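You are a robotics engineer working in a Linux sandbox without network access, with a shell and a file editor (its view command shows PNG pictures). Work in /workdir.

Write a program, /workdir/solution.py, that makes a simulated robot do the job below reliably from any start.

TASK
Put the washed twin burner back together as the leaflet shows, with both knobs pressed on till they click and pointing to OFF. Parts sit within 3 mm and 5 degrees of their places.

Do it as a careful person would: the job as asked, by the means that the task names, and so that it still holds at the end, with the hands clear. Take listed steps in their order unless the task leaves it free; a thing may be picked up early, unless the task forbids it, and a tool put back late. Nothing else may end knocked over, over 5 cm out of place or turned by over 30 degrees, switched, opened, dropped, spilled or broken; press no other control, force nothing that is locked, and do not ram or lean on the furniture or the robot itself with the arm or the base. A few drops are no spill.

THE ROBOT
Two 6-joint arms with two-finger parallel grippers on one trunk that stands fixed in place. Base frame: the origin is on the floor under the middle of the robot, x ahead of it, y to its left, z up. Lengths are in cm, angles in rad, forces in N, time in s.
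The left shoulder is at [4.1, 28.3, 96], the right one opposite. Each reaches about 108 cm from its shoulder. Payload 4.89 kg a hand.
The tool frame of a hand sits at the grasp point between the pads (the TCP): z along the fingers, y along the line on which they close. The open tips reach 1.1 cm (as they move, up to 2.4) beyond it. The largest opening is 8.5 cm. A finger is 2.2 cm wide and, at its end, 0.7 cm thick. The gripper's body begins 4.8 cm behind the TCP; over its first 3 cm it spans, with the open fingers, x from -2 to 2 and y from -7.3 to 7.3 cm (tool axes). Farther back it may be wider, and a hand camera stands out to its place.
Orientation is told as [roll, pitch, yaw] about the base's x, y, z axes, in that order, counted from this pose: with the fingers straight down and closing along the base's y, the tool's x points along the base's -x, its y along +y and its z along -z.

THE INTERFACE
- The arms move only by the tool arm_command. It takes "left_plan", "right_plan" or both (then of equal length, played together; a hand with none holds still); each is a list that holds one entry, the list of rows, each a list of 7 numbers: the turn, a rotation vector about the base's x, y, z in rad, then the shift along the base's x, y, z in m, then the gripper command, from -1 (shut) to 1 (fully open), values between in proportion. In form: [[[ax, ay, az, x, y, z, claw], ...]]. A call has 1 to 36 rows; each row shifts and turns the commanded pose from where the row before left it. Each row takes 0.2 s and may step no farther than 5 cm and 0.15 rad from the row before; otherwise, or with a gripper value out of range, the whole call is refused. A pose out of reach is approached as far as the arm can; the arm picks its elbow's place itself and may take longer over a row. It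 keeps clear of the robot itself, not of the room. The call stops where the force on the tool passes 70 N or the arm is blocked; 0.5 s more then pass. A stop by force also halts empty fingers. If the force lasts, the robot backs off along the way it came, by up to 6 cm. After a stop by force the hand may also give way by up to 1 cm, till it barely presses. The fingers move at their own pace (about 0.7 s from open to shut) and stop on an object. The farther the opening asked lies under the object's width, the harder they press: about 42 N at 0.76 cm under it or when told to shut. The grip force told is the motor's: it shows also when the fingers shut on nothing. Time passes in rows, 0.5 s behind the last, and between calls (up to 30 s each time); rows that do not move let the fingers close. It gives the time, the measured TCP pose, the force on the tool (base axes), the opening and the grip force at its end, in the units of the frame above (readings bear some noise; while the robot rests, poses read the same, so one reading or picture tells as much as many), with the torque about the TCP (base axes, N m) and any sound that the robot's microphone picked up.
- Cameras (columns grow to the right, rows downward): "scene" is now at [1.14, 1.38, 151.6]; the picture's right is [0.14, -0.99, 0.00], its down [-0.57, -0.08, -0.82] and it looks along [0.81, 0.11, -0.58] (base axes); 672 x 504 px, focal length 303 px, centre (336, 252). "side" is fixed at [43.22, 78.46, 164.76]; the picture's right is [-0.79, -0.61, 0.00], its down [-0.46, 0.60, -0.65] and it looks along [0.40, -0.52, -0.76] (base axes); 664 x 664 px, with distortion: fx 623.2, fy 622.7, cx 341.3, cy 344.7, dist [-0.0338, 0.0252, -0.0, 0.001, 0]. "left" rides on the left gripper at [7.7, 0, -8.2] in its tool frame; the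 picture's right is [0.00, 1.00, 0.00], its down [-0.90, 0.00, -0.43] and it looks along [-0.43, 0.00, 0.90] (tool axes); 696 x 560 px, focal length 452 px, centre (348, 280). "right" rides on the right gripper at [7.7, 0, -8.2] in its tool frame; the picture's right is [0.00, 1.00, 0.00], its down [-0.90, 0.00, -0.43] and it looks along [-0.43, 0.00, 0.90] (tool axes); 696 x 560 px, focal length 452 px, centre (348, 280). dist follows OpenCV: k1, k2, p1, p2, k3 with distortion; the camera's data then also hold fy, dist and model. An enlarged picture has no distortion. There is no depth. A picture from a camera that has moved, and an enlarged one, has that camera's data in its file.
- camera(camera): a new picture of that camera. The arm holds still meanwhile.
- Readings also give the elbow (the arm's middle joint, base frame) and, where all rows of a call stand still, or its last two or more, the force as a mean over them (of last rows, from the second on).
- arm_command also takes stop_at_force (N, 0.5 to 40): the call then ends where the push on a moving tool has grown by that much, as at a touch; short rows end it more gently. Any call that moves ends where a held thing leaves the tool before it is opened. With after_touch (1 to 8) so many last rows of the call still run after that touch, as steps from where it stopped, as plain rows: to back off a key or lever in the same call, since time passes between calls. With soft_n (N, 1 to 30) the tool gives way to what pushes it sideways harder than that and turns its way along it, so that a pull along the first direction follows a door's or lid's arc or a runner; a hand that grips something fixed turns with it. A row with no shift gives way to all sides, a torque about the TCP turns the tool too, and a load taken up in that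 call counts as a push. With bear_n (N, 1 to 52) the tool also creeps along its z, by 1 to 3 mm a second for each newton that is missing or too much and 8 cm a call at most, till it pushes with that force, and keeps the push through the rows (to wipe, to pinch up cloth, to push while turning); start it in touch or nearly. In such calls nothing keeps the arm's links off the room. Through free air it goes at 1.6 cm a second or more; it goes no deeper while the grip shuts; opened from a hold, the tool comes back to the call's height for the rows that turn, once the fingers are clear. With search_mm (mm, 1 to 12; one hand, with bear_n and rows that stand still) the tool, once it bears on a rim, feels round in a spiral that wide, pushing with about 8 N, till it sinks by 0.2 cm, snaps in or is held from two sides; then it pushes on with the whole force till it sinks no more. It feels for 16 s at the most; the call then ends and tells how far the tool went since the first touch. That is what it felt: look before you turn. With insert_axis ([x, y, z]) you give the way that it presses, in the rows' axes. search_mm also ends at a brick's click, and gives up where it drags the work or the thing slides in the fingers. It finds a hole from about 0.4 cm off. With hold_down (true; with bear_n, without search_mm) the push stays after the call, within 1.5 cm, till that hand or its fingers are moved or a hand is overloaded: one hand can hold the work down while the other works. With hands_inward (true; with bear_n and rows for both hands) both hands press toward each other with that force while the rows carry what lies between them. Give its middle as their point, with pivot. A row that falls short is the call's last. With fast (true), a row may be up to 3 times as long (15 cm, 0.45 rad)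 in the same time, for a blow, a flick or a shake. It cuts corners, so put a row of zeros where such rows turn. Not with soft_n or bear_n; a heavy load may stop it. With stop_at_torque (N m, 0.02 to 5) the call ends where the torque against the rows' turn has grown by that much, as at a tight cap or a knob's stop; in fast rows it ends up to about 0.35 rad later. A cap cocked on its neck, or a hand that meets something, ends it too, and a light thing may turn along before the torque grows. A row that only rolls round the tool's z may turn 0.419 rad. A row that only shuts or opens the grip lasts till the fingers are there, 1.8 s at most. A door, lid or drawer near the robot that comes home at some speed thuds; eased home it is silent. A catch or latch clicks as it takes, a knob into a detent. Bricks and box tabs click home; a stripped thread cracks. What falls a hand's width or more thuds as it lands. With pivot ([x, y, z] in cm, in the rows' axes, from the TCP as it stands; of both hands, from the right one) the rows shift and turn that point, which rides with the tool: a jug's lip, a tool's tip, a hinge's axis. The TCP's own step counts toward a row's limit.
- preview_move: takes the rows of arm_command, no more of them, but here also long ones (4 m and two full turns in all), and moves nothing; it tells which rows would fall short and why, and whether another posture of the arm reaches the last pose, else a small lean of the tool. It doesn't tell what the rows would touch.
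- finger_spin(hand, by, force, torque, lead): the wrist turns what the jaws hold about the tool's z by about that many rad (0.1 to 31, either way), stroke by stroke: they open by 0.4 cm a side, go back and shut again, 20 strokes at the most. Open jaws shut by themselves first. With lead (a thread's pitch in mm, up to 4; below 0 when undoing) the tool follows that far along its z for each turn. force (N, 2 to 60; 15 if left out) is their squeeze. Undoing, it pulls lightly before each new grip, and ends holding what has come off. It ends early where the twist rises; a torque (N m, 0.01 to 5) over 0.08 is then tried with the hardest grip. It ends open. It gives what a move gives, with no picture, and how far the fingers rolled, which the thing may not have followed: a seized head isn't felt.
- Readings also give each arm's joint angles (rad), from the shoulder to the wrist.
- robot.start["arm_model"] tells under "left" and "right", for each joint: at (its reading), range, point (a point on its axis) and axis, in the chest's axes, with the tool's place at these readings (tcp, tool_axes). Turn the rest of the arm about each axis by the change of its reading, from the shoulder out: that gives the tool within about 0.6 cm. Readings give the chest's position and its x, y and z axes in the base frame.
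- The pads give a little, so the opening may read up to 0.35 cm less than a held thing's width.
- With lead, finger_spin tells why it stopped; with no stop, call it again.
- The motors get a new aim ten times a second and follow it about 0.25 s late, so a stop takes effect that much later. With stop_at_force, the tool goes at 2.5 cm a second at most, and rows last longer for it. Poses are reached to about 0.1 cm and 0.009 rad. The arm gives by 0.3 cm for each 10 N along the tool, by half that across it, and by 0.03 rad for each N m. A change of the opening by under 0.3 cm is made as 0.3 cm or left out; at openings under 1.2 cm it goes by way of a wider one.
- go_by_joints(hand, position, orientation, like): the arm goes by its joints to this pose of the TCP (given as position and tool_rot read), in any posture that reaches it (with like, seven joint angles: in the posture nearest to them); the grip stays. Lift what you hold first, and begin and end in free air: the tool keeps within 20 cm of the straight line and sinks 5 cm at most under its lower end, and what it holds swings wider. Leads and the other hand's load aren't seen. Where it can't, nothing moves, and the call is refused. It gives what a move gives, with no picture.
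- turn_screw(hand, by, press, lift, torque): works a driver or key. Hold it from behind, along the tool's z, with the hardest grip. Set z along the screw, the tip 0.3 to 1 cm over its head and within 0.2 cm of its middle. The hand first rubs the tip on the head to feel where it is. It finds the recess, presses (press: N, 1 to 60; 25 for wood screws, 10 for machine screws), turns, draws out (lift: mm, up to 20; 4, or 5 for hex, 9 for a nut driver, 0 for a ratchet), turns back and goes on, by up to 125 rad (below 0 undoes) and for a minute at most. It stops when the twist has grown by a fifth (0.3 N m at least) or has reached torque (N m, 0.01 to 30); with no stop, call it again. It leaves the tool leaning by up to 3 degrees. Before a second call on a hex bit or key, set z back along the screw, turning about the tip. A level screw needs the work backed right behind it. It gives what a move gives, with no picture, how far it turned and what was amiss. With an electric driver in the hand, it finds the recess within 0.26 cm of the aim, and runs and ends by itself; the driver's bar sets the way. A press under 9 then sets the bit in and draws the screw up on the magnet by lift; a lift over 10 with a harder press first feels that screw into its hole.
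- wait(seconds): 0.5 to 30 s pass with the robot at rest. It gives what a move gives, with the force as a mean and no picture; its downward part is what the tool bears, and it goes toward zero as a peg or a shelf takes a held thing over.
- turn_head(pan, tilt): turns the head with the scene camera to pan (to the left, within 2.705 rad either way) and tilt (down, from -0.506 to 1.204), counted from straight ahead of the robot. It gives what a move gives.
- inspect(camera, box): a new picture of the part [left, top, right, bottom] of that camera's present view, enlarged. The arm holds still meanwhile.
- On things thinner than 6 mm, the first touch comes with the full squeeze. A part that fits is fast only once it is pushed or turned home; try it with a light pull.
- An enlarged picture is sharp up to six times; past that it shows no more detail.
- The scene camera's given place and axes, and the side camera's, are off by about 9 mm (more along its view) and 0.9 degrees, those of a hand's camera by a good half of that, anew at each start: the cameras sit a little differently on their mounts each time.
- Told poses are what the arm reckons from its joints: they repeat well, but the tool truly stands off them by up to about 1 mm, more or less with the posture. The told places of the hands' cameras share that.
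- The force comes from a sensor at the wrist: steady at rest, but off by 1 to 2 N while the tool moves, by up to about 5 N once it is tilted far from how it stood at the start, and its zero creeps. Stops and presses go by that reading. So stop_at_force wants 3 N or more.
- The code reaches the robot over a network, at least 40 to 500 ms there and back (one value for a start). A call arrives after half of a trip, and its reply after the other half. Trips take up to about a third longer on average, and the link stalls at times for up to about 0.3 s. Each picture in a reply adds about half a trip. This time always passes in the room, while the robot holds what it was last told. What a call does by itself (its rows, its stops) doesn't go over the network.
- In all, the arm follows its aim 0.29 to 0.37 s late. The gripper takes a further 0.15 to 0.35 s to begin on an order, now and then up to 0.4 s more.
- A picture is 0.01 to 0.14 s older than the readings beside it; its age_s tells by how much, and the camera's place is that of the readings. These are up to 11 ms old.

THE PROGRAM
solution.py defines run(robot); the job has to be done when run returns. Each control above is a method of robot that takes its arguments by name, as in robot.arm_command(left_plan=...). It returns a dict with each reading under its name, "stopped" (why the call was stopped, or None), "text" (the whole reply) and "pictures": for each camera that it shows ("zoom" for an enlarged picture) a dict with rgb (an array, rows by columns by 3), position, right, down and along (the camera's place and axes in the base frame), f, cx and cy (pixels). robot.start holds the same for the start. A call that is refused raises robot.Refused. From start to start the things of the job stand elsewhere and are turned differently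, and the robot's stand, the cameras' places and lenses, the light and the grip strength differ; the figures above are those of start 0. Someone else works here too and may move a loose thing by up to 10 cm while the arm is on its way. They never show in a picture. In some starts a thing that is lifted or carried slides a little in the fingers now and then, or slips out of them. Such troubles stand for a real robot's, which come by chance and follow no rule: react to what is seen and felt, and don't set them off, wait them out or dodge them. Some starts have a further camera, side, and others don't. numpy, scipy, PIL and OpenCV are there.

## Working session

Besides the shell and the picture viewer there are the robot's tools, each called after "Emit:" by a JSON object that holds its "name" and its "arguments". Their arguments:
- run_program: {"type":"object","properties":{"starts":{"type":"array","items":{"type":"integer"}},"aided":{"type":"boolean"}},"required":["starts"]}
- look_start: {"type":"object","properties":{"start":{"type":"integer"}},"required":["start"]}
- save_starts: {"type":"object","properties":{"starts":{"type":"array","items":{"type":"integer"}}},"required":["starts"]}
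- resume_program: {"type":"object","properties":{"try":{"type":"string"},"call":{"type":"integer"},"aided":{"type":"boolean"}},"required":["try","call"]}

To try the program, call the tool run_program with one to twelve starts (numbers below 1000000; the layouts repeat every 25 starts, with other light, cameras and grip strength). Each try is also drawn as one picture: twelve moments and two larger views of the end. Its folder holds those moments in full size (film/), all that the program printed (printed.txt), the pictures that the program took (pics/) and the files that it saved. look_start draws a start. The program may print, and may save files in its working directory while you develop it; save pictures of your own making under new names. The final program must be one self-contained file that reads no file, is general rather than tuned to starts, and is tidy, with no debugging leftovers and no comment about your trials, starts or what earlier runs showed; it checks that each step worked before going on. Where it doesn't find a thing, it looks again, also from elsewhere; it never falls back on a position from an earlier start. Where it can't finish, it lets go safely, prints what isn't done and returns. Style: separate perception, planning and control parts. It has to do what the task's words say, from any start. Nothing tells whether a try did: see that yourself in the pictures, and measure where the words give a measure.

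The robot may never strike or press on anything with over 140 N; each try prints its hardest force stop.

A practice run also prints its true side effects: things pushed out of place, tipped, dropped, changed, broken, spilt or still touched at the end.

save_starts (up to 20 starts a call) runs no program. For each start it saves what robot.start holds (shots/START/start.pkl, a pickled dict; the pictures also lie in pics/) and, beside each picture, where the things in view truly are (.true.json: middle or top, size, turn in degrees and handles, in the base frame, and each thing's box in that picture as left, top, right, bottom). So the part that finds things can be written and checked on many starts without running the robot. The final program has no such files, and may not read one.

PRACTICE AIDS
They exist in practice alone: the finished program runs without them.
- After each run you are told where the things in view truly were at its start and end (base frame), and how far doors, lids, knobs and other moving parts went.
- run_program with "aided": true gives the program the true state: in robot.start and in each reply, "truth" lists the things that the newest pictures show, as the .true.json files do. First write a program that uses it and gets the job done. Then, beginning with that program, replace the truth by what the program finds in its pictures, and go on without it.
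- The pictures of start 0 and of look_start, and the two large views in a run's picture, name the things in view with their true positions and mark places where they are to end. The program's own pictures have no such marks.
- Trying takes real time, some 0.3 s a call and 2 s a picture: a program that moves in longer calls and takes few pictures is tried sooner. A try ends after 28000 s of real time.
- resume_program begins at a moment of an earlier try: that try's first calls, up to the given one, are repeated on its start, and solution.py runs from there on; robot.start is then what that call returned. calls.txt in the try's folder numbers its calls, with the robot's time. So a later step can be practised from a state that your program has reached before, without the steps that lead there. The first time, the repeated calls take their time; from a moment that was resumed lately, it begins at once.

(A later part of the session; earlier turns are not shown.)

Emit:
{"name": "run_program", "arguments": {"starts": [3,4,5,6,7,8,9,10,11,12,13,28], "aided": true}}

```text
start 3: the program ran to its end; ended at 447 s after 180 calls; force stops 0; side effects: none; picture: runs/009_start3/film.png
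truly, at the start (base frame, cm): twin burner middle [91.3, 14.0, 78.7], turned -90.0 degrees; drip pan middle [69.4, 53.4, 75.0], turned -176.0 degrees; large burner head middle [65.4, 33.1, 75.4], turned -141.0 degrees; large flame ring middle [73.0, 11.8, 74.6], turned 126.0 degrees; large burner cap middle [83.7, 43.1, 74.7], turned -95.0 degrees; round pan stand middle [100.6, 51.4, 76.4], turned 155.0 degrees; drip pan middle [74.5, -22.8, 75.0], turned -143.0 degrees; small burner head middle [69.5, -1.7, 75.4], turned 175.0 degrees; small flame ring middle [63.8, 14.5, 74.6], turned -179.0 degrees; small burner cap middle [90.5, -29.7, 74.7], turned -35.0 degrees; round pan stand middle [104.6, -22.0, 76.4], turned -83.0 degrees; burner knob middle [74.2, 25.5, 75.4], turned -2.0 degrees; burner knob middle [65.0, 6.4, 75.4], turned 70.0 degrees
truly, at the end (base frame, cm): twin burner middle [91.3, 14.0, 78.7], turned -90.0 degrees; drip pan middle [69.4, 53.4, 75.0], turned -176.0 degrees; large burner head middle [65.6, 33.1, 75.4], turned -127.0 degrees; large flame ring middle [73.0, 11.8, 74.6], turned 126.0 degrees; large burner cap middle [83.8, 42.9, 74.8], turned -100.0 degrees; round pan stand middle [100.6, 51.4, 76.4], turned 155.0 degrees; drip pan middle [74.5, -22.8, 75.0], turned -143.0 degrees; small burner head middle [69.7, -1.7, 75.4], turned 174.0 degrees; small flame ring middle [63.7, 14.4, 74.6], turned 178.0 degrees; small burner cap middle [88.3, -35.4, 74.7], turned 43.0 degrees; round pan stand middle [104.6, -22.0, 76.4], turned -83.0 degrees; burner knob middle [74.3, 25.3, 75.4], turned -3.0 degrees; burner knob middle [65.0, 6.6, 75.4], turned 72.0 degrees; leaflet middle [116.7, 15.7, 87.3], turned -86.0 degrees
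   #170 left [73.89, 25.27, 76.76] F [0.4, 0.5, 1.1] gap 3.6 None []
#177 ok knob 0.45 36.9 d [-0.09   0.163 -0.071] tilt 0 
   #178 left [73.98, 25.16, 76.77] F [0.7, 1.5, 1.1] gap 3.6 None []
calls 180 real 313 cpu 2

start 4: the program ran to its end; ended at 439 s after 196 calls; force stops 0; side effects: none; picture: runs/009_start4/film.png
truly, at the start (base frame, cm): twin burner middle [90.5, 14.9, 78.7], turned -89.0 degrees; drip pan middle [77.2, 61.9, 75.0], turned 40.0 degrees; large burner head middle [67.4, 37.1, 75.4], turned 154.0 degrees; large flame ring middle [67.0, 10.2, 74.6], turned 4.0 degrees; large burner cap middle [85.8, 45.6, 74.7], turned -74.0 degrees; round pan stand middle [103.8, 52.6, 76.4], turned -105.0 degrees; drip pan middle [73.0, -28.9, 75.0], turned -60.0 degrees; small burner head middle [66.6, -9.8, 75.4], turned 166.0 degrees; small flame ring middle [72.9, 18.9, 74.6], turned -81.0 degrees; small burner cap middle [77.8, -12.9, 74.7], turned -79.0 degrees; round pan stand middle [96.0, -27.7, 76.4], turned -79.0 degrees; burner knob middle [66.1, 19.7, 75.4], turned -95.0 degrees; burner knob middle [68.5, 0.9, 75.4], turned -37.0 degrees
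truly, at the end (base frame, cm): twin burner middle [90.5, 14.9, 78.7], turned -89.0 degrees; drip pan middle [77.2, 61.9, 75.0], turned 40.0 degrees; large burner head middle [67.2, 37.5, 75.4], turned 154.0 degrees; large flame ring middle [67.1, 10.8, 74.6], turned 2.0 degrees; large burner cap middle [85.8, 45.8, 74.7], turned -73.0 degrees; round pan stand middle [103.8, 52.6, 76.4], turned -105.0 degrees; drip pan middle [73.0, -28.9, 75.0], turned -60.0 degrees; small burner head middle [66.5, -9.8, 75.4], turned 165.0 degrees; small flame ring middle [73.0, 19.2, 74.6], turned -81.0 degrees; small burner cap middle [77.8, -12.7, 74.8], turned -79.0 degrees; round pan stand middle [96.0, -27.7, 76.4], turned -79.0 degrees; burner knob middle [66.1, 20.3, 75.4], turned -95.0 degrees; burner knob middle [68.5, 0.8, 75.4], turned -37.0 degrees
   #186 left [67.7, 38.06, 76.66] F [0.3, 0.5, -1.0] gap 5.76 None []
#193 ok large burner head 0 30.6 d [0.007 0.055 0.103] tilt 0 
   #194 left [67.58, 38.19, 76.69] F [-0.4, 0.4, 1.1] gap 5.76 None []
calls 196 real 308 cpu 3

start 5: the program ran to its end; ended at 446 s after 172 calls; force stops 0; side effects: twin head1 on the floor; picture: runs/009_start5/film.png
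truly, at the start (base frame, cm): twin burner middle [90.6, 14.0, 78.7], turned -91.0 degrees; drip pan middle [83.9, 63.8, 75.0], turned -131.0 degrees; large burner head middle [73.2, 41.6, 75.4], turned 179.0 degrees; large flame ring middle [72.0, 10.7, 74.6], turned -92.0 degrees; large burner cap middle [93.8, 44.6, 74.7], turned -109.0 degrees; round pan stand middle [111.4, 59.2, 76.4], turned -125.0 degrees; drip pan middle [84.7, -26.0, 75.0], turned -91.0 degrees; small burner head middle [72.3, -9.3, 75.4], turned -69.0 degrees; small flame ring middle [71.3, 18.6, 74.6], turned -58.0 degrees; small burner cap middle [86.3, -14.1, 74.7], turned 0.0 degrees; round pan stand middle [104.4, -27.0, 76.4], turned -7.0 degrees; burner knob middle [74.2, 29.2, 75.4], turned -100.0 degrees; burner knob middle [73.3, -0.5, 75.4], turned -94.0 degrees
truly, at the end (base frame, cm): twin burner middle [90.6, 14.0, 78.7], turned -91.0 degrees; drip pan middle [83.9, 63.8, 75.0], turned -131.0 degrees; large burner head middle [73.2, 41.6, 75.4], turned 179.0 degrees; large flame ring middle [72.2, 10.9, 74.6], turned -87.0 degrees; large burner cap middle [93.8, 44.6, 74.7], turned -109.0 degrees; round pan stand middle [111.4, 59.2, 76.4], turned -125.0 degrees; drip pan middle [84.7, -26.0, 75.0], turned -91.0 degrees; small burner head middle [126.5, 39.4, 1.4], turned 62.0 degrees; small flame ring middle [71.4, 18.7, 74.6], turned -59.0 degrees; small burner cap middle [90.4, -16.0, 74.8], turned 2.0 degrees; round pan stand middle [104.4, -27.0, 76.4], turned -7.0 degrees; burner knob middle [74.2, 29.4, 75.4], turned -105.0 degrees; burner knob middle [73.3, -0.9, 75.4], turned -94.0 degrees
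   #162 left [72.05, 10.62, 76.53] F [1.7, 0.0, 1.8] gap 5.73 None []
#169 ok large flame ring 0 11.4 d [ 0.035 -0.043  0.035] tilt 0 
   #170 left [72.25, 10.88, 76.23] F [0.5, -1.0, 0.3] gap 5.73 None []
calls 172 real 318 cpu 2

start 6: the program ran to its end; ended at 421 s after 194 calls; force stops 0; side effects: none; picture: runs/009_start6/film.png
truly, at the start (base frame, cm): twin burner middle [90.9, 18.7, 78.7], turned 95.0 degrees; drip pan middle [72.3, 61.9, 75.0], turned -21.0 degrees; large burner head middle [65.9, 44.2, 75.4], turned -31.0 degrees; large flame ring middle [68.4, 15.0, 74.6], turned -103.0 degrees; large burner cap middle [77.3, 46.8, 74.7], turned -7.0 degrees; round pan stand middle [100.5, 57.8, 76.4], turned -30.0 degrees; drip pan middle [75.8, -29.4, 75.0], turned 0.0 degrees; small burner head middle [65.2, -4.6, 75.4], turned 164.0 degrees; small flame ring middle [68.8, 23.2, 74.6], turned -13.0 degrees; small burner cap middle [83.9, -9.4, 74.7], turned -43.0 degrees; round pan stand middle [101.2, -27.7, 76.4], turned 174.0 degrees; burner knob middle [70.0, 29.5, 75.4], turned -4.0 degrees; burner knob middle [68.5, 6.0, 75.4], turned -150.0 degrees
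truly, at the end (base frame, cm): twin burner middle [90.9, 18.7, 78.7], turned 95.0 degrees; drip pan middle [72.3, 61.9, 75.0], turned -21.0 degrees; large burner head middle [65.9, 44.1, 75.4], turned -32.0 degrees; large flame ring middle [68.1, 15.0, 74.6], turned -103.0 degrees; large burner cap middle [77.5, 46.7, 74.7], turned -6.0 degrees; round pan stand middle [100.5, 57.8, 76.4], turned -30.0 degrees; drip pan middle [75.8, -29.4, 75.0], turned 0.0 degrees; small burner head middle [65.0, -4.2, 75.4], turned 163.0 degrees; small flame ring middle [68.7, 23.2, 74.6], turned -12.0 degrees; small burner cap middle [76.6, -12.0, 74.8], turned -49.0 degrees; round pan stand middle [101.2, -27.7, 76.4], turned 174.0 degrees; burner knob middle [70.0, 29.4, 75.4], turned -4.0 degrees; burner knob middle [68.5, 6.5, 75.4], turned -150.0 degrees
   #184 left [69.92, 29.08, 76.69] F [0.4, -0.6, -0.1] gap 3.56 None []
#191 ok knob 0 38.3 d [ 0.242 -0.094 -0.04 ] tilt 0 
   #192 left [70.13, 29.55, 76.47] F [-0.1, 0.3, 0.1] gap 3.52 None []
calls 194 real 308 cpu 3

start 7: the program ran to its end; ended at 351 s after 148 calls; force stops 0; side effects: none; picture: runs/009_start7/film.png
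truly, at the start (base frame, cm): twin burner middle [92.5, 13.2, 78.7], turned -89.0 degrees; drip pan middle [84.0, 61.0, 75.0], turned -179.0 degrees; large burner head middle [73.2, 30.6, 75.4], turned 6.0 degrees; large flame ring middle [72.6, 10.5, 74.6], turned -90.0 degrees; large burner cap middle [96.8, 41.8, 74.7], turned -114.0 degrees; round pan stand middle [109.8, 57.8, 76.4], turned 72.0 degrees; drip pan middle [79.0, -29.2, 75.0], turned -111.0 degrees; small burner head middle [74.6, -13.1, 75.4], turned -16.0 degrees; small flame ring middle [67.9, 18.6, 74.6], turned -76.0 degrees; small burner cap middle [84.8, -15.1, 74.7], turned -85.0 degrees; round pan stand middle [105.2, -22.0, 76.4], turned 4.0 degrees; burner knob middle [75.4, 20.9, 75.4], turned 139.0 degrees; burner knob middle [74.9, 3.2, 75.4], turned -90.0 degrees
truly, at the end (base frame, cm): twin burner middle [92.5, 13.2, 78.7], turned -89.0 degrees; drip pan middle [84.0, 61.0, 75.0], turned -179.0 degrees; large burner head middle [73.2, 30.6, 75.4], turned 6.0 degrees; large flame ring middle [72.6, 10.4, 74.6], turned -90.0 degrees; large burner cap middle [96.8, 41.8, 74.7], turned -114.0 degrees; round pan stand middle [109.8, 57.8, 76.4], turned 72.0 degrees; drip pan middle [79.0, -29.2, 75.0], turned -111.0 degrees; small burner head middle [74.5, -12.9, 75.4], turned -17.0 degrees; small flame ring middle [67.9, 18.6, 74.6], turned -76.0 degrees; small burner cap middle [84.9, -15.1, 74.8], turned -92.0 degrees; round pan stand middle [105.2, -22.0, 76.4], turned 4.0 degrees; burner knob middle [75.4, 21.1, 75.4], turned 137.0 degrees; burner knob middle [75.4, 3.3, 75.4], turned -100.0 degrees
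   #138 left [72.43, 10.5, 76.04] F [-0.2, 0.1, -0.8] gap 5.78 None []
#145 ok large flame ring 0.45 7.4 d [0.119 0.136 0.015] tilt 0 
   #146 left [72.34, 10.72, 76.34] F [-0.6, 1.8, -1.3] gap 5.74 None []
calls 148 real 261 cpu 2

start 8: the program ran to its end; ended at 403 s after 188 calls; force stops 0; side effects: none; picture: runs/009_start8/film.png
truly, at the start (base frame, cm): twin burner middle [91.3, 8.8, 78.7], turned -95.0 degrees; drip pan middle [67.8, 46.3, 75.0], turned 133.0 degrees; large burner head middle [67.5, 27.3, 75.4], turned 16.0 degrees; large flame ring middle [68.7, 2.0, 74.6], turned -65.0 degrees; large burner cap middle [89.6, 37.4, 74.7], turned -97.0 degrees; round pan stand middle [103.3, 55.9, 76.4], turned -34.0 degrees; drip pan middle [75.8, -35.3, 75.0], turned 2.0 degrees; small burner head middle [70.0, -13.9, 75.4], turned 64.0 degrees; small flame ring middle [66.5, 14.6, 74.6], turned -93.0 degrees; small burner cap middle [81.7, -21.9, 74.7], turned -78.0 degrees; round pan stand middle [98.6, -32.2, 76.4], turned 72.0 degrees; burner knob middle [84.3, 44.8, 75.4], turned 155.0 degrees; burner knob middle [67.1, -22.5, 75.4], turned -153.0 degrees
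truly, at the end (base frame, cm): twin burner middle [91.3, 8.8, 78.7], turned -95.0 degrees; drip pan middle [67.8, 46.3, 75.0], turned 133.0 degrees; large burner head middle [67.6, 27.3, 75.4], turned 16.0 degrees; large flame ring middle [68.6, 2.0, 74.6], turned -66.0 degrees; large burner cap middle [89.5, 37.4, 74.7], turned -97.0 degrees; round pan stand middle [103.3, 55.9, 76.4], turned -34.0 degrees; drip pan middle [75.8, -35.3, 75.0], turned 2.0 degrees; small burner head middle [71.1, -9.5, 75.4], turned -76.0 degrees; small flame ring middle [66.6, 14.6, 74.6], turned -93.0 degrees; small burner cap middle [81.7, -21.8, 74.8], turned -74.0 degrees; round pan stand middle [98.6, -32.2, 76.4], turned 72.0 degrees; burner knob middle [84.4, 56.9, 75.3], turned -5.0 degrees; burner knob middle [67.0, -22.2, 75.4], turned -152.0 degrees
   #178 left [84.37, 44.73, 76.43] F [-0.6, 0.6, 0.8] gap 3.52 None []
   #184 left [82.47, 53.39, 87.67] F [-1.2, -0.4, -1.2] gap 0.0 stopped in row 14 (left hand): the held thing left the tool; the commanded pose is now the measured one ['heard: thud']
#188 DROP knob 0.45 24.7 gh (stopped in row 14 (left hand): the h dt 3.4 at [-2.143  8.252 10.926] ahead [-0.438 -0.899] from [84.4 44.7 74. ] [([84.4, 56.9, 75.3], -5.0, 131), ([67.0, -22.2, 75.4], -152.0, 0)]
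calls 188 real 289 cpu 3

start 9: the program ran to its end; ended at 305 s after 132 calls; force stops 0; side effects: none; picture: runs/009_start9/film.png
truly, at the start (base frame, cm): twin burner middle [86.6, 10.0, 78.7], turned -90.0 degrees; drip pan middle [76.0, 51.5, 75.0], turned -121.0 degrees; large burner head middle [65.6, 32.1, 75.4], turned -107.0 degrees; large flame ring middle [66.2, 6.8, 74.6], turned -75.0 degrees; large burner cap middle [105.1, 35.8, 74.7], turned -111.0 degrees; round pan stand middle [104.9, 52.8, 76.4], turned -26.0 degrees; drip pan middle [69.7, -23.5, 75.0], turned -95.0 degrees; small burner head middle [69.2, -9.4, 75.4], turned -89.0 degrees; small flame ring middle [69.8, 16.1, 74.6], turned -102.0 degrees; small burner cap middle [84.3, -27.5, 74.7], turned 32.0 degrees; round pan stand middle [101.5, -27.2, 76.4], turned 87.0 degrees; burner knob middle [65.9, 22.9, 75.4], turned 93.0 degrees; burner knob middle [61.4, -5.0, 75.4], turned 146.0 degrees
truly, at the end (base frame, cm): twin burner middle [86.6, 10.0, 78.7], turned -90.0 degrees; drip pan middle [76.0, 51.5, 75.0], turned -121.0 degrees; large burner head middle [65.6, 32.2, 75.4], turned -107.0 degrees; large flame ring middle [66.5, 6.7, 74.6], turned -75.0 degrees; large burner cap middle [105.1, 35.8, 74.7], turned -111.0 degrees; round pan stand middle [104.9, 52.8, 76.4], turned -26.0 degrees; drip pan middle [69.7, -23.5, 75.0], turned -95.0 degrees; small burner head middle [66.3, -6.0, 75.4], turned -57.0 degrees; small flame ring middle [69.7, 16.2, 74.6], turned -103.0 degrees; small burner cap middle [84.4, -27.3, 74.8], turned 28.0 degrees; round pan stand middle [101.5, -27.2, 76.4], turned 87.0 degrees; burner knob middle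 [65.1, 23.7, 75.3], turned -28.0 degrees; burner knob middle [61.1, -4.8, 75.4], turned 145.0 degrees
   #122 left [69.37, 16.0, 76.66] F [-1.1, -0.8, -0.8] gap 4.32 None []
   #128 left [64.14, 28.43, 87.79] F [-0.4, 0.3, -0.7] gap 0.0 stopped in row 9 (left hand): the held thing left the tool; the commanded pose is now the measured one ['heard: thud']
#132 DROP knob 0.45 22.9 gh (stopped in row 9 (left hand): the he dt 2.3 at [-1.519  5.953 11.046] ahead [0.496 0.869] from [65.9 22.9 74. ] [([65.1, 23.7, 75.3], -28.0, 131), ([61.1, -4.8, 75.4], 145.0, 0)]
calls 132 real 218 cpu 2

start 10: the program ran to its end; ended at 495 s after 196 calls; force stops 0; side effects: none; picture: runs/009_start10/film.png
truly, at the start (base frame, cm): twin burner middle [90.6, 18.6, 78.7], turned 85.0 degrees; drip pan middle [75.2, 56.1, 75.0], turned 39.0 degrees; large burner head middle [67.6, 39.8, 75.4], turned 0.0 degrees; large flame ring middle [70.7, 14.6, 74.6], turned -68.0 degrees; large burner cap middle [91.9, 49.0, 74.7], turned -85.0 degrees; round pan stand middle [99.4, 65.6, 76.4], turned -46.0 degrees; drip pan middle [66.3, -17.0, 75.0], turned 160.0 degrees; small burner head middle [68.3, -0.7, 75.4], turned 150.0 degrees; small flame ring middle [71.2, 24.0, 74.6], turned -169.0 degrees; small burner cap middle [90.2, -8.9, 74.7], turned 171.0 degrees; round pan stand middle [87.8, -24.0, 76.4], turned -175.0 degrees; burner knob middle [71.1, 32.1, 75.4], turned 169.0 degrees; burner knob middle [65.5, 6.9, 75.4], turned 4.0 degrees
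truly, at the end (base frame, cm): twin burner middle [90.6, 18.6, 78.7], turned 85.0 degrees; drip pan middle [75.2, 56.1, 75.0], turned 39.0 degrees; large burner head middle [67.5, 39.8, 75.4], turned 1.0 degrees; large flame ring middle [70.8, 14.6, 74.6], turned -68.0 degrees; large burner cap middle [91.9, 49.0, 74.7], turned -85.0 degrees; round pan stand middle [99.4, 65.6, 76.4], turned -46.0 degrees; drip pan middle [66.3, -17.0, 75.0], turned 160.0 degrees; small burner head middle [68.2, -0.5, 75.4], turned 150.0 degrees; small flame ring middle [71.3, 23.9, 74.6], turned -169.0 degrees; small burner cap middle [90.2, -8.8, 74.8], turned 171.0 degrees; round pan stand middle [87.8, -24.0, 76.4], turned -175.0 degrees; burner knob middle [71.1, 32.1, 75.4], turned 168.0 degrees; burner knob middle [64.7, 7.2, 75.4], turned 6.0 degrees
   #186 left [71.1, 24.43, 76.64] F [-0.3, 2.9, -0.7] gap 4.31 None []
#193 ok small flame ring 0 8.0 d [-0.075 -0.059 -0.009] tilt 0 
   #194 left [71.21, 23.96, 76.42] F [0.0, 0.8, -0.2] gap 4.31 None []
calls 196 real 363 cpu 3

start 11: the program ran to its end; ended at 453 s after 197 calls; force stops 0; side effects: none; picture: runs/009_start11/film.png
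truly, at the start (base frame, cm): twin burner middle [92.2, 13.3, 78.7], turned -91.0 degrees; drip pan middle [76.4, 49.9, 75.0], turned -92.0 degrees; large burner head middle [72.1, 34.5, 75.4], turned -175.0 degrees; large flame ring middle [74.3, 8.3, 74.6], turned -88.0 degrees; large burner cap middle [90.6, 41.2, 74.7], turned -98.0 degrees; round pan stand middle [105.8, 59.2, 76.4], turned 125.0 degrees; drip pan middle [76.1, -21.1, 75.0], turned -81.0 degrees; small burner head middle [71.6, -0.8, 75.4], turned -106.0 degrees; small flame ring middle [68.7, 20.0, 74.6], turned -95.0 degrees; small burner cap middle [89.2, -13.1, 74.7], turned -87.0 degrees; round pan stand middle [104.6, -19.3, 76.4], turned -3.0 degrees; burner knob middle [70.4, 26.3, 75.4], turned -98.0 degrees; burner knob middle [74.9, 20.1, 75.4], turned 167.0 degrees
truly, at the end (base frame, cm): twin burner middle [92.2, 13.3, 78.7], turned -91.0 degrees; drip pan middle [76.4, 49.9, 75.0], turned -92.0 degrees; large burner head middle [72.3, 34.5, 75.4], turned -175.0 degrees; large flame ring middle [74.3, 8.4, 74.6], turned -88.0 degrees; large burner cap middle [90.6, 41.3, 74.7], turned -98.0 degrees; round pan stand middle [105.8, 59.2, 76.4], turned 125.0 degrees; drip pan middle [76.1, -21.1, 75.0], turned -81.0 degrees; small burner head middle [71.6, -0.6, 75.4], turned -106.0 degrees; small flame ring middle [68.7, 20.1, 74.6], turned -95.0 degrees; small burner cap middle [89.3, -13.0, 74.8], turned -88.0 degrees; round pan stand middle [104.6, -19.3, 76.4], turned -3.0 degrees; burner knob middle [70.6, 26.1, 75.4], turned -100.0 degrees; burner knob middle [75.0, 20.0, 75.4], turned 165.0 degrees
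   #187 left [68.34, 19.67, 76.65] F [-1.0, 0.3, 0.5] gap 4.31 None []
#194 ok small flame ring 0 9.8 d [-0.044 -0.019 -0.038] tilt 0 
   #195 left [68.65, 20.12, 76.4] F [-0.4, 0.2, 0.2] gap 4.41 None []
calls 197 real 341 cpu 3

start 12: the program ran to its end; ended at 472 s after 196 calls; force stops 0; side effects: none; picture: runs/009_start12/film.png
truly, at the start (base frame, cm): twin burner middle [92.0, 10.8, 78.7], turned 89.0 degrees; drip pan middle [73.2, 57.4, 75.0], turned 34.0 degrees; large burner head middle [72.6, 24.8, 75.4], turned -85.0 degrees; large flame ring middle [71.3, 12.1, 74.6], turned 101.0 degrees; large burner cap middle [83.6, 38.1, 74.7], turned -90.0 degrees; round pan stand middle [100.1, 48.4, 76.4], turned 85.0 degrees; drip pan middle [69.3, -29.4, 75.0], turned -179.0 degrees; small burner head middle [69.4, -6.1, 75.4], turned 149.0 degrees; small flame ring middle [71.8, 4.3, 74.6], turned 93.0 degrees; small burner cap middle [64.1, 10.8, 74.7], turned 92.0 degrees; round pan stand middle [91.7, -27.5, 76.4], turned 109.0 degrees; burner knob middle [64.2, 17.0, 75.4], turned -178.0 degrees; burner knob middle [73.2, -18.0, 75.4], turned 23.0 degrees
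truly, at the end (base frame, cm): twin burner middle [92.0, 10.8, 78.7], turned 89.0 degrees; drip pan middle [73.2, 57.4, 75.0], turned 34.0 degrees; large burner head middle [72.6, 24.8, 75.4], turned -85.0 degrees; large flame ring middle [71.5, 12.3, 74.6], turned 102.0 degrees; large burner cap middle [83.5, 38.0, 74.7], turned -91.0 degrees; round pan stand middle [100.1, 48.4, 76.4], turned 85.0 degrees; drip pan middle [69.3, -29.4, 75.0], turned -179.0 degrees; small burner head middle [69.6, -6.1, 75.4], turned 149.0 degrees; small flame ring middle [71.8, 4.3, 74.6], turned 93.0 degrees; small burner cap middle [64.1, 10.9, 74.8], turned 92.0 degrees; round pan stand middle [91.7, -27.5, 76.4], turned 109.0 degrees; burner knob middle [64.4, 17.1, 75.4], turned -179.0 degrees; burner knob middle [73.5, -18.0, 75.4], turned 23.0 degrees
   #186 left [71.4, 12.32, 76.23] F [-0.4, 0.2, -0.3] gap 5.81 None []
#193 ok large flame ring 0 39.8 d [ 0.042 -0.067  0.17 ] tilt 0 
   #194 left [71.54, 12.33, 76.24] F [0.4, 0.0, 0.7] gap 5.81 None []
calls 196 real 329 cpu 3

start 13: the program ran to its end; ended at 437 s after 194 calls; force stops 0; side effects: none; picture: runs/009_start13/film.png
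truly, at the start (base frame, cm): twin burner middle [87.7, 5.7, 78.7], turned -93.0 degrees; drip pan middle [74.6, 48.9, 75.0], turned -144.0 degrees; large burner head middle [67.9, 30.8, 75.4], turned -5.0 degrees; large flame ring middle [65.4, 1.2, 74.6], turned -80.0 degrees; large burner cap middle [91.8, 34.9, 74.7], turned -82.0 degrees; round pan stand middle [98.8, 50.8, 76.4], turned -13.0 degrees; drip pan middle [72.6, -32.4, 75.0], turned -96.0 degrees; small burner head middle [69.3, -18.7, 75.4], turned 173.0 degrees; small flame ring middle [65.8, 9.4, 74.6], turned -75.0 degrees; small burner cap middle [87.6, -22.1, 74.7], turned -5.0 degrees; round pan stand middle [94.3, -37.7, 76.4], turned 114.0 degrees; burner knob middle [69.2, 16.4, 75.4], turned -136.0 degrees; burner knob middle [67.7, -10.1, 75.4], turned -64.0 degrees
truly, at the end (base frame, cm): twin burner middle [87.7, 5.7, 78.7], turned -93.0 degrees; drip pan middle [74.6, 48.9, 75.0], turned -144.0 degrees; large burner head middle [68.3, 30.8, 75.4], turned -6.0 degrees; large flame ring middle [65.5, 1.2, 74.6], turned -77.0 degrees; large burner cap middle [92.1, 34.8, 74.7], turned -82.0 degrees; round pan stand middle [98.8, 50.8, 76.4], turned -13.0 degrees; drip pan middle [72.6, -32.4, 75.0], turned -96.0 degrees; small burner head middle [69.3, -18.7, 75.4], turned 173.0 degrees; small flame ring middle [66.0, 9.9, 74.6], turned -85.0 degrees; small burner cap middle [95.0, -22.8, 74.8], turned -3.0 degrees; round pan stand middle [94.3, -37.7, 76.4], turned 114.0 degrees; burner knob middle [69.2, 16.3, 75.4], turned -136.0 degrees; burner knob middle [67.7, -10.2, 75.4], turned -65.0 degrees
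   #184 left [68.25, 30.22, 76.68] F [-0.6, 0.4, 1.0] gap 5.75 None []
#191 ok large burner head 0 17.6 d [ 0.169 -0.02   0.112] tilt 1 
   #192 left [68.36, 30.14, 76.67] F [0.0, 0.5, 0.1] gap 5.75 None []
calls 194 real 311 cpu 3

start 28: the program ran to its end; ended at 434 s after 172 calls; force stops 0; side effects: none; picture: runs/009_start28/film.png
truly, at the start (base frame, cm): twin burner middle [91.3, 14.0, 78.7], turned -90.0 degrees; drip pan middle [69.4, 53.4, 75.0], turned -176.0 degrees; large burner head middle [65.4, 33.1, 75.4], turned -141.0 degrees; large flame ring middle [73.0, 11.8, 74.6], turned 126.0 degrees; large burner cap middle [83.7, 43.1, 74.7], turned -95.0 degrees; round pan stand middle [100.6, 51.4, 76.4], turned 155.0 degrees; drip pan middle [74.5, -22.8, 75.0], turned -143.0 degrees; small burner head middle [69.5, -1.7, 75.4], turned 175.0 degrees; small flame ring middle [63.8, 14.5, 74.6], turned -179.0 degrees; small burner cap middle [90.5, -29.7, 74.7], turned -35.0 degrees; round pan stand middle [104.6, -22.0, 76.4], turned -83.0 degrees; burner knob middle [74.2, 25.5, 75.4], turned -2.0 degrees; burner knob middle [65.0, 6.4, 75.4], turned 70.0 degrees
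truly, at the end (base frame, cm): twin burner middle [91.3, 14.0, 78.7], turned -90.0 degrees; drip pan middle [69.4, 53.4, 75.0], turned -176.0 degrees; large burner head middle [65.5, 33.7, 75.4], turned -142.0 degrees; large flame ring middle [73.0, 12.1, 74.6], turned 126.0 degrees; large burner cap middle [83.6, 43.1, 74.7], turned -95.0 degrees; round pan stand middle [100.6, 51.4, 76.4], turned 155.0 degrees; drip pan middle [74.5, -22.8, 75.0], turned -143.0 degrees; small burner head middle [69.2, -1.6, 75.4], turned 176.0 degrees; small flame ring middle [63.8, 14.5, 74.6], turned -179.0 degrees; small burner cap middle [90.6, -29.7, 74.8], turned -35.0 degrees; round pan stand middle [104.6, -22.0, 76.4], turned -83.0 degrees; burner knob middle [74.2, 25.5, 75.4], turned -2.0 degrees; burner knob middle [64.8, 6.7, 75.4], turned 73.0 degrees
   #162 left [65.3, 34.1, 76.98] F [0.1, -0.5, 1.5] gap 5.77 None []
#169 ok large burner head 0.45 12.2 d [-0.016 -0.071  0.002] tilt 0 
   #170 left [65.33, 34.3, 76.94] F [0.0, -0.9, 1.2] gap 5.77 None []
calls 172 real 306 cpu 2
```

```bash
cd /workdir; ls; ls dev dev/src runs; wc -l dev/src/*.py; cat dev/build.py; cat dev/src/a_geometry.py dev/src/b_shapes.py
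```

```text
dev
pics
runs
shots
solution.py
start0
view
dev:
aid.py
build.py
exp_slip.py
geo.py
harness.py
lib0.py
mont.py
par0.pkl
plan_dbg.py
plan_test.py
rec.py
sol.py
src
t1.py
t2.py
t3.py
t4.py
t5.py
truthlib.py

dev/src:
a_geometry.py
b_shapes.py
c_perception.py
d_planning.py
e_control.py

runs:
003_start0
004_start0
005_start0
006_start0
007_start0
008_start0
008_start1
008_start2
008_start3
009_start10
009_start11
009_start12
009_start13
009_start28
009_start3
009_start4
009_start5
009_start6
009_start7
009_start8
009_start9
  113 dev/src/a_geometry.py
  252 dev/src/b_shapes.py
  277 dev/src/c_perception.py
  255 dev/src/d_planning.py
  239 dev/src/e_control.py
 1136 total
import glob,sys
src=''.join(open(f).read() for f in sorted(glob.glob('/workdir/dev/src/*.py')))
open('/workdir/dev/sol.py','w').write(src.rstrip()+'\n')
if len(sys.argv)>1:
    extra='' if sys.argv[1]=='final' else ''.join('\n\n'+open('/workdir/dev/'+n+'.py').read() for n in sys.argv[1:])
    open('/workdir/solution.py','w').write(src.rstrip()+'\n'+extra)
"""Reassembles a twin gas burner with a two-armed robot.

The file has five sections: geometry, the shapes of the parts, perception, planning and control.
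Lengths are in cm, angles in rad and forces in N.
"""
import functools
import itertools
import math
from dataclasses import dataclass

import cv2
import numpy as np
from scipy.spatial.transform import Rotation

# ======================================================================================================
# Geometry
# ======================================================================================================

UP = np.array([0.0, 0.0, 1.0])
FINGERS_DOWN = np.diag([-1.0, 1.0, -1.0])


def rotation(vector):
    return Rotation.from_rotvec(vector).as_matrix()


def rotation_vector(matrix):
    return Rotation.from_matrix(matrix).as_rotvec()


def about_z(angle):
    c, s = math.cos(angle), math.sin(angle)
    return np.array([[c, -s, 0.0], [s, c, 0.0], [0.0, 0.0, 1.0]])


def wrap(angle, period=2 * math.pi):
    return (angle + period / 2) % period - period / 2


def unit(vectors):
    return vectors / (np.linalg.norm(vectors, axis=-1, keepdims=True) + 1e-12)


def tool_axes(azimuth, tilt):
    """Fingers down, tilted so that the hand's camera rises, then turned about the vertical."""
    return about_z(azimuth) @ rotation([0.0, tilt, 0.0]) @ FINGERS_DOWN


def twist_and_swing(matrix):
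    """Splits a rotation into a lean (a level rotation vector) followed by a turn about the vertical."""
    twist = math.atan2(matrix[1, 0] - matrix[0, 1], matrix[0, 0] + matrix[1, 1])
    return twist, rotation_vector(about_z(-twist) @ matrix)


class Pose:
    """A rigid frame: axes R (as columns) and origin p."""

    def __init__(self, R=np.eye(3), p=(0.0, 0.0, 0.0)):
        self.R, self.p = np.array(R, float), np.array(p, float)

    @classmethod
    def level(cls, x, y, z, yaw=0.0):
        return cls(about_z(yaw), (x, y, z))

    def __matmul__(self, other):
        return Pose(self.R @ other.R, self.R @ other.p + self.p)

    def inverse(self):
        return Pose(self.R.T, -self.R.T @ self.p)

    def apply(self, points):
        return np.asarray(points, float) @ self.R.T + self.p

    def local(self, points):
        return (np.asarray(points, float) - self.p) @ self.R

    def shifted(self, shift):
        return Pose(self.R, self.p + shift)

    def raised(self, height):
        return self.shifted(height * UP)

    def turned(self, angle):
        return Pose(self.R @ about_z(angle), self.p)

    def nudged(self, step):
        """Moved by a shift and a rotation vector about its own origin, both in the outer axes."""
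        return Pose(rotation(step[3:]) @ self.R, self.p + step[:3])

    def step_from(self, other):
        return np.concatenate([self.p - other.p, rotation_vector(self.R @ other.R.T)])

    @property
    def yaw(self):
        return twist_and_swing(self.R)[0]

    @property
    def lean(self):
        return math.acos(np.clip(self.R[2, 2], -1.0, 1.0))


def box_surface(low, high, spacing):
    """Points that cover the faces of an axis-aligned box."""
    low, high = np.minimum(low, high), np.maximum(low, high)
    axes = [np.linspace(a, b, int(math.ceil((b - a) / spacing)) + 1) for a, b in zip(low, high)]
    points = np.stack(np.meshgrid(*axes), -1).reshape(-1, 3)
    return points[(np.isclose(points, low) | np.isclose(points, high)).any(1)]


def circle_points(radius, z, count, x=0.0, y=0.0):
    angles = (np.arange(count) + 0.5) * 2 * math.pi / count
    return np.stack([x + radius * np.cos(angles), y + radius * np.sin(angles), np.full(count, float(z))], 1)


# ======================================================================================================
# Shapes of the burner, its parts and the gripper
# ======================================================================================================


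@dataclass
class Tube:
    """An upright solid ring; a cylinder where the inner radius is zero."""
    inner: float
    outer: float
    bottom: float
    top: float
    x: float = 0.0
    y: float = 0.0

    def blocks(self, points, eye, slack):
        rays = eye - points
        rise = np.where(np.abs(rays[:, 2]) < 1e-6, 1e-6, rays[:, 2])
        a, b = (self.bottom + slack - points[:, 2]) / rise, (self.top - slack - points[:, 2]) / rise
        enter, leave = np.clip(np.minimum(a, b), 0, 1), np.clip(np.maximum(a, b), 0, 1)
        start, run = points[:, :2] - (self.x, self.y), rays[:, :2]
        nearest = np.clip(-(start * run).sum(1) / ((run * run).sum(1) + 1e-12), enter, leave)
        radii = [np.linalg.norm(start + t[:, None] * run, axis=1) for t in (nearest, enter, leave)]
        in_wall = np.maximum(radii[1], radii[2]) > self.inner + slack if self.inner else True
        return (leave > enter) & (radii[0] < self.outer - slack) & in_wall

    def surface(self, spacing):
        radii = np.linspace(self.inner, self.outer, int(math.ceil((self.outer - self.inner) / spacing)) + 1)
        return np.vstack([circle_points(r, z, int(2 * math.pi * r / spacing) + 3, self.x, self.y)
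                          for r in radii for z in (self.bottom, self.top)])


@dataclass
class Block:
    """A solid box, turned about the shape's axis."""
    low: tuple
    high: tuple
    yaw: float = 0.0

    def blocks(self, points, eye, slack):
        axes = about_z(self.yaw)
        start, rays = points @ axes, (eye - points) @ axes
        rays = np.where(np.abs(rays) < 1e-6, 1e-6, rays)
        a, b = (np.add(self.low, slack) - start) / rays, (np.subtract(self.high, slack) - start) / rays
        return np.minimum(np.maximum(a, b).min(1), 1) > np.maximum(np.minimum(a, b).max(1), 0)

    def surface(self, spacing):
        return box_surface(self.low, self.high, spacing) @ about_z(self.yaw).T


class Shape:
    """A rigid thing: solids that hide and collide, and edges that show in a picture.

    The origin is at the bottom of its axis. It looks the same after a turn by 2 pi / symmetry (0: any turn).
    rims: (radius, z) of circular edges round the axis; lines: polylines; rods: cylinders seen in outline;
    patches: points that show its colour.
    """

    def __init__(self, name, solids, rims=(), lines=(), rods=(), symmetry=1, colour=None, patches=(), spacing=0.25):
        self.name, self.solids, self.rods, self.symmetry = name, solids, rods, symmetry
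        self.colour, self.patches = colour, patches
        self.keyed = symmetry in (1, 4)
        pieces = [self._along(loop(r, z, max(16, int(2 * math.pi * r / spacing))), math.inf) for r, z in rims]
        self.rim_count = sum(len(points) for points, _ in pieces)
        pieces += [self._along(np.asarray(line, float), spacing) for line in lines]
        self.points, self.tangents = (np.vstack(column) for column in zip(*pieces))
        self.skin = np.vstack([solid.surface(0.25) for solid in solids])
        self.hull = np.vstack([solid.surface(0.9) for solid in solids])
        self.radius = np.linalg.norm(self.skin[:, :2], axis=1).max()
        self.height = self.skin[:, 2].max()

    @staticmethod
    def _along(line, spacing):
        points, tangents = [], []
        for a, b in zip(line[:-1], line[1:]):
            count = max(1, round(np.linalg.norm(b - a) / spacing))
            points += [a + (b - a) * (i + 0.5) / count for i in range(count)]
            tangents += [unit(b - a)] * count
        return np.array(points), np.array(tangents)

    def turns(self):
        """Turns about its axis that make no difference to how it is held or seated."""
        return np.linspace(0, 2 * math.pi, self.symmetry if self.keyed else 72, endpoint=False)

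    def hides(self, points, eye, slack=0.04):
        hidden = np.zeros(len(points), bool)
        for solid in self.solids:
            hidden |= solid.blocks(points, eye, slack)
        return hidden

    def outline(self, eye, rims_only=False):
        """The edge points, with their tangents, that show from the eye (all in the shape's frame)."""
        if rims_only:
            points, tangents = self.points[:self.rim_count], self.tangents[:self.rim_count]
        else:
            pieces = [(self.points, self.tangents)]
            for rod in self.rods:
                dx, dy = eye[0] - rod.x, eye[1] - rod.y
                if math.hypot(dx, dy) > 0.12 * abs(eye[2]) + rod.outer:
                    for side in (-1, 1):
                        angle = math.atan2(dy, dx) + side * math.acos(rod.outer / math.hypot(dx, dy))
                        x, y = rod.x + rod.outer * math.cos(angle), rod.y + rod.outer * math.sin(angle)
                        pieces.append(self._along(np.array([(x, y, rod.bottom), (x, y, rod.top)]), 0.25))
            points, tangents = (np.vstack(column) for column in zip(*pieces))
        shown = ~self.hides(points, eye)
        return points[shown], tangents[shown]


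def loop(radius, z, count, x=0.0, y=0.0):
    """A closed polyline whose sides touch the circle at their middles."""
    corners = circle_points(radius / math.cos(math.pi / count), z, count, x, y)
    return np.vstack([corners, corners[:1]])


def rectangle(x0, x1, half_width, z, yaw=0.0):
    corners = [(x0, -half_width), (x1, -half_width), (x1, half_width), (x0, half_width), (x0, -half_width)]
    return np.array([(x, y, z) for x, y in corners]) @ about_z(yaw).T


BURNER_HEIGHT = 7.0
WELLS = {"large": (-11.2, 2.7), "small": (11.2, 2.7)}
WELL_RADIUS = 5.96
SPINDLES = [(-4.5, -8.9), (4.5, -8.9)]
PIN_OFFSET = 3.7


def burner_shape():
    """Its frame lies on the top plate, x along the length, y to the rear."""
    solids = [Block((-22, -12.5, -BURNER_HEIGHT), (22, 12.5, -1.2)),
              Block((-22, -12.5, -1.2), (22, -3.3, 0)), Block((-22, 8.7, -1.2), (22, 12.5, 0))]
    solids += [Block((x0, -3.3, -1.2), (x1, 8.7, 0)) for x0, x1 in ((-22, -17.2), (-5.2, 5.2), (17.2, 22))]
    lines, rods = [rectangle(-22, 22, 12.5, 0)], []
    for x, y in WELLS.values():
        well = loop(5.93, 0, 20) @ about_z(math.pi / 20).T + (x, y, 0)
        lines += [well, loop(1.8, -0.4, 28, x, y), loop(0.78, 0.85, 20, x, y), loop(0.99, 0.85, 20, x, y)]
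        rods.append(Tube(0, 0.25, -0.2, 2.3, x, y + PIN_OFFSET))
        solids += [Tube(0, 1.15, -1.2, 0.75, x, y), Tube(0, 0.25, -1.2, 2.4, x, y + PIN_OFFSET)]
    for x, y in SPINDLES:
        lines += [loop(0.9, 0.3, 28, x, y), loop(0.2, 1.58, 10, x, y)]
        rods.append(Tube(0, 0.3, 0.4, 1.45, x, y))
        solids += [Tube(0, 0.9, 0, 0.3, x, y), Tube(0, 0.3, 0.3, 1.55, x, y)]
    return Shape("burner", solids, lines=lines, rods=rods, spacing=0.8)


def pan_shape():
    solids = [Tube(7.19, 7.4, 1.1, 2.1), Tube(5.62, 7.4, 1.1, 1.35), Tube(5.4, 5.7, 0.3, 1.1), Tube(4.67, 5.4, 0, 0.25)]
    return Shape("drip pan", solids, rims=[(7.4, 2.1), (7.19, 2.1), (7.4, 1.1), (4.67, 0.25), (4.67, 0), (5.62, 1.35)],
                 symmetry=0, colour="blue", patches=circle_points(6.4, 1.35, 24), spacing=0.5)


def head_shape(size, radius):
    boss = radius - 0.82
    solids = [Tube(1.27, 1.8, 0, 0.95), Tube(1.27, radius, 0.95, 2.2), Tube(1.27, boss - 0.04, 2.2, 2.8),
              Tube(0.415, 0.78, 1.0, 1.6, PIN_OFFSET), Block((radius - 0.1, -0.37, 1.0), (3.1, 0.37, 1.55))]
    rims = [(radius, 2.2), (radius, 0.95), (1.27, 2.8)] + ([(boss - 0.08, 2.8)] if boss > 1.7 else [])
    eye = [loop(0.77, 1.58, 24, PIN_OFFSET), loop(0.415, 1.6, 16, PIN_OFFSET)]
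    return Shape(f"{size} burner head", solids, rims=rims, lines=eye, colour="grey",
                 patches=circle_points(radius - 0.35, 2.2, 16))


def ring_shape(size, radius, teeth):
    inner = radius - 0.72
    tops = [rectangle(inner, radius - 0.02, 0.14, 1.3, 2 * math.pi * k / teeth) for k in range(teeth)]
    return Shape(f"{size} flame ring", [Tube(inner, radius, 0, 1.3)], rims=[(radius, 0), (inner, 0)], lines=tops,
                 symmetry=teeth, colour="brass", patches=circle_points(radius - 0.36, 1.0, 24), spacing=0.35)


def cap_shape(size, radius):
    solids = [Tube(0, radius - 0.85, 0, 0.6), Tube(0, radius - 0.02, 0.6, 1.37)]
    return Shape(f"{size} burner cap", solids, rims=[(radius - 0.02, 1.37), (radius, 0.6)], symmetry=0, colour="black",
                 patches=np.vstack([circle_points(radius - 0.6, 1.4, 12), circle_points(0.9, 1.5, 8)]))


def stand_shape():
    solids, lines = [Tube(7.6, 8.3, 0, 0.9)], []
    for yaw in np.arange(4) * math.pi / 2:
        solids += [Block((4.0, -0.3, 3.8), (8.35, 0.3, 4.8), yaw), Block((7.5, -0.3, 0.9), (8.3, 0.3, 3.8), yaw)]
        lines.append(rectangle(4.0, 8.33, 0.29, 4.78, yaw))
    return Shape("pan stand", solids, rims=[(8.3, 0.9), (8.3, 0), (7.6, 0.9), (7.6, 0)], lines=lines, symmetry=4,
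                 colour="black", patches=circle_points(7.95, 0.7, 32), spacing=0.5)


def knob_shape():
    """Its white mark points along x."""
    solids = [Tube(0, 1.8, 0, 1.25), Block((-1.8, -0.5, 1.25), (1.8, 0.5, 2.75))]
    mark = rectangle(0.4, 1.58, 0.16, 2.83)
    return Shape("knob", solids, rims=[(1.8, 1.25), (1.8, 0)], lines=[mark], colour="black",
                 patches=circle_points(1.2, 1.3, 4), spacing=0.12)


BURNER, PAN, STAND, KNOB = burner_shape(), pan_shape(), stand_shape(), knob_shape()
RADII = {"large": 2.9, "small": 2.2}
HEADS = {size: head_shape(size, radius) for size, radius in RADII.items()}
RINGS = {size: ring_shape(size, RADII[size], teeth) for size, teeth in (("large", 30), ("small", 24))}
CAPS = {size: cap_shape(size, radius) for size, radius in RADII.items()}


@dataclass(eq=False)
class Thing:
    shape: Shape
    pose: Pose


@dataclass(eq=False)
class Seat:
    """Where a part belongs (in the burner's frame), and the seat of the part that centres it."""
    shape: Shape
    place: Pose
    guide: "Seat" = None
    part: Thing = None


def leaflet_steps():
    """The pairs of seats, in the leaflet's order."""
    rear = math.pi / 2
    pans = {s: Seat(PAN, Pose.level(*WELLS[s], -1.17)) for s in WELLS}
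    heads = {s: Seat(HEADS[s], Pose.level(*WELLS[s], -0.4, rear)) for s in WELLS}
    rings = {s: Seat(RINGS[s], Pose.level(*WELLS[s], 1.8), heads[s]) for s in WELLS}
    caps = {s: Seat(CAPS[s], Pose.level(*WELLS[s], 2.5), rings[s]) for s in WELLS}
    stands = {s: Seat(STAND, Pose.level(*WELLS[s], 0.0, math.pi / 4), pans[s]) for s in WELLS}
    knobs = [Seat(KNOB, Pose.level(x, y, 0.3, rear)) for x, y in SPINDLES]
    return [list(step.values()) for step in (pans, heads, rings, caps, stands)] + [knobs]


FULL_GAP = 8.53
FINGER_HALF_WIDTH = 1.1
CAMERA_PLACE, CAMERA_AXIS = np.array([7.7, 0.0, -8.2]), np.array([-0.43, 0.0, 0.903])


def tip_depth(gap):
    """How far the fingertips reach beyond the TCP; they swing forward as they close."""
    return math.sqrt(5.75 ** 2 - (3.7 - (FULL_GAP - gap) / 2) ** 2) - 3.3


def finger_boxes(gap, side):
    """Pad, finger, link and knuckle on one side, as pairs of opposite corners in the tool frame."""
    y, tip = gap / 2, tip_depth(gap)
    return [((-FINGER_HALF_WIDTH, side * y, tip - 3.8), (FINGER_HALF_WIDTH, side * (y + 0.7), tip)),
            ((-0.75, side * (y + 0.7), tip - 4.2), (0.75, side * (y + 1.35), tip - 0.65)),
            ((-2.0, side * (y + 0.4), tip - 6.0), (2.0, side * (y + 1.6), tip - 3.7)),
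            ((-1.4, side * (y + 0.7), tip - 6.5), (1.4, side * (y + 3.15), tip - 4.3))]


def body_boxes(gap):
    """Palm, couplers, motor, connector, camera and wrist."""
    half = max(6.2, gap / 2 + 3.15)
    return [((-2.0, -4.2, -9.5), (2.0, 4.2, -4.8)), ((-1.4, -half, -9.7), (1.4, half, -4.8)),
            ((-3.75, -3.75, -16.0), (3.75, 3.75, -9.5)),
            ((-5.5, -1.5, -12.3), (-3.3, 1.5, -8.0)), ((6.3, -1.7, -11.5), (9.8, 1.7, -7.8)),
            ((-6.0, -6.0, -20.0), (6.0, 6.0, -16.0))]
```

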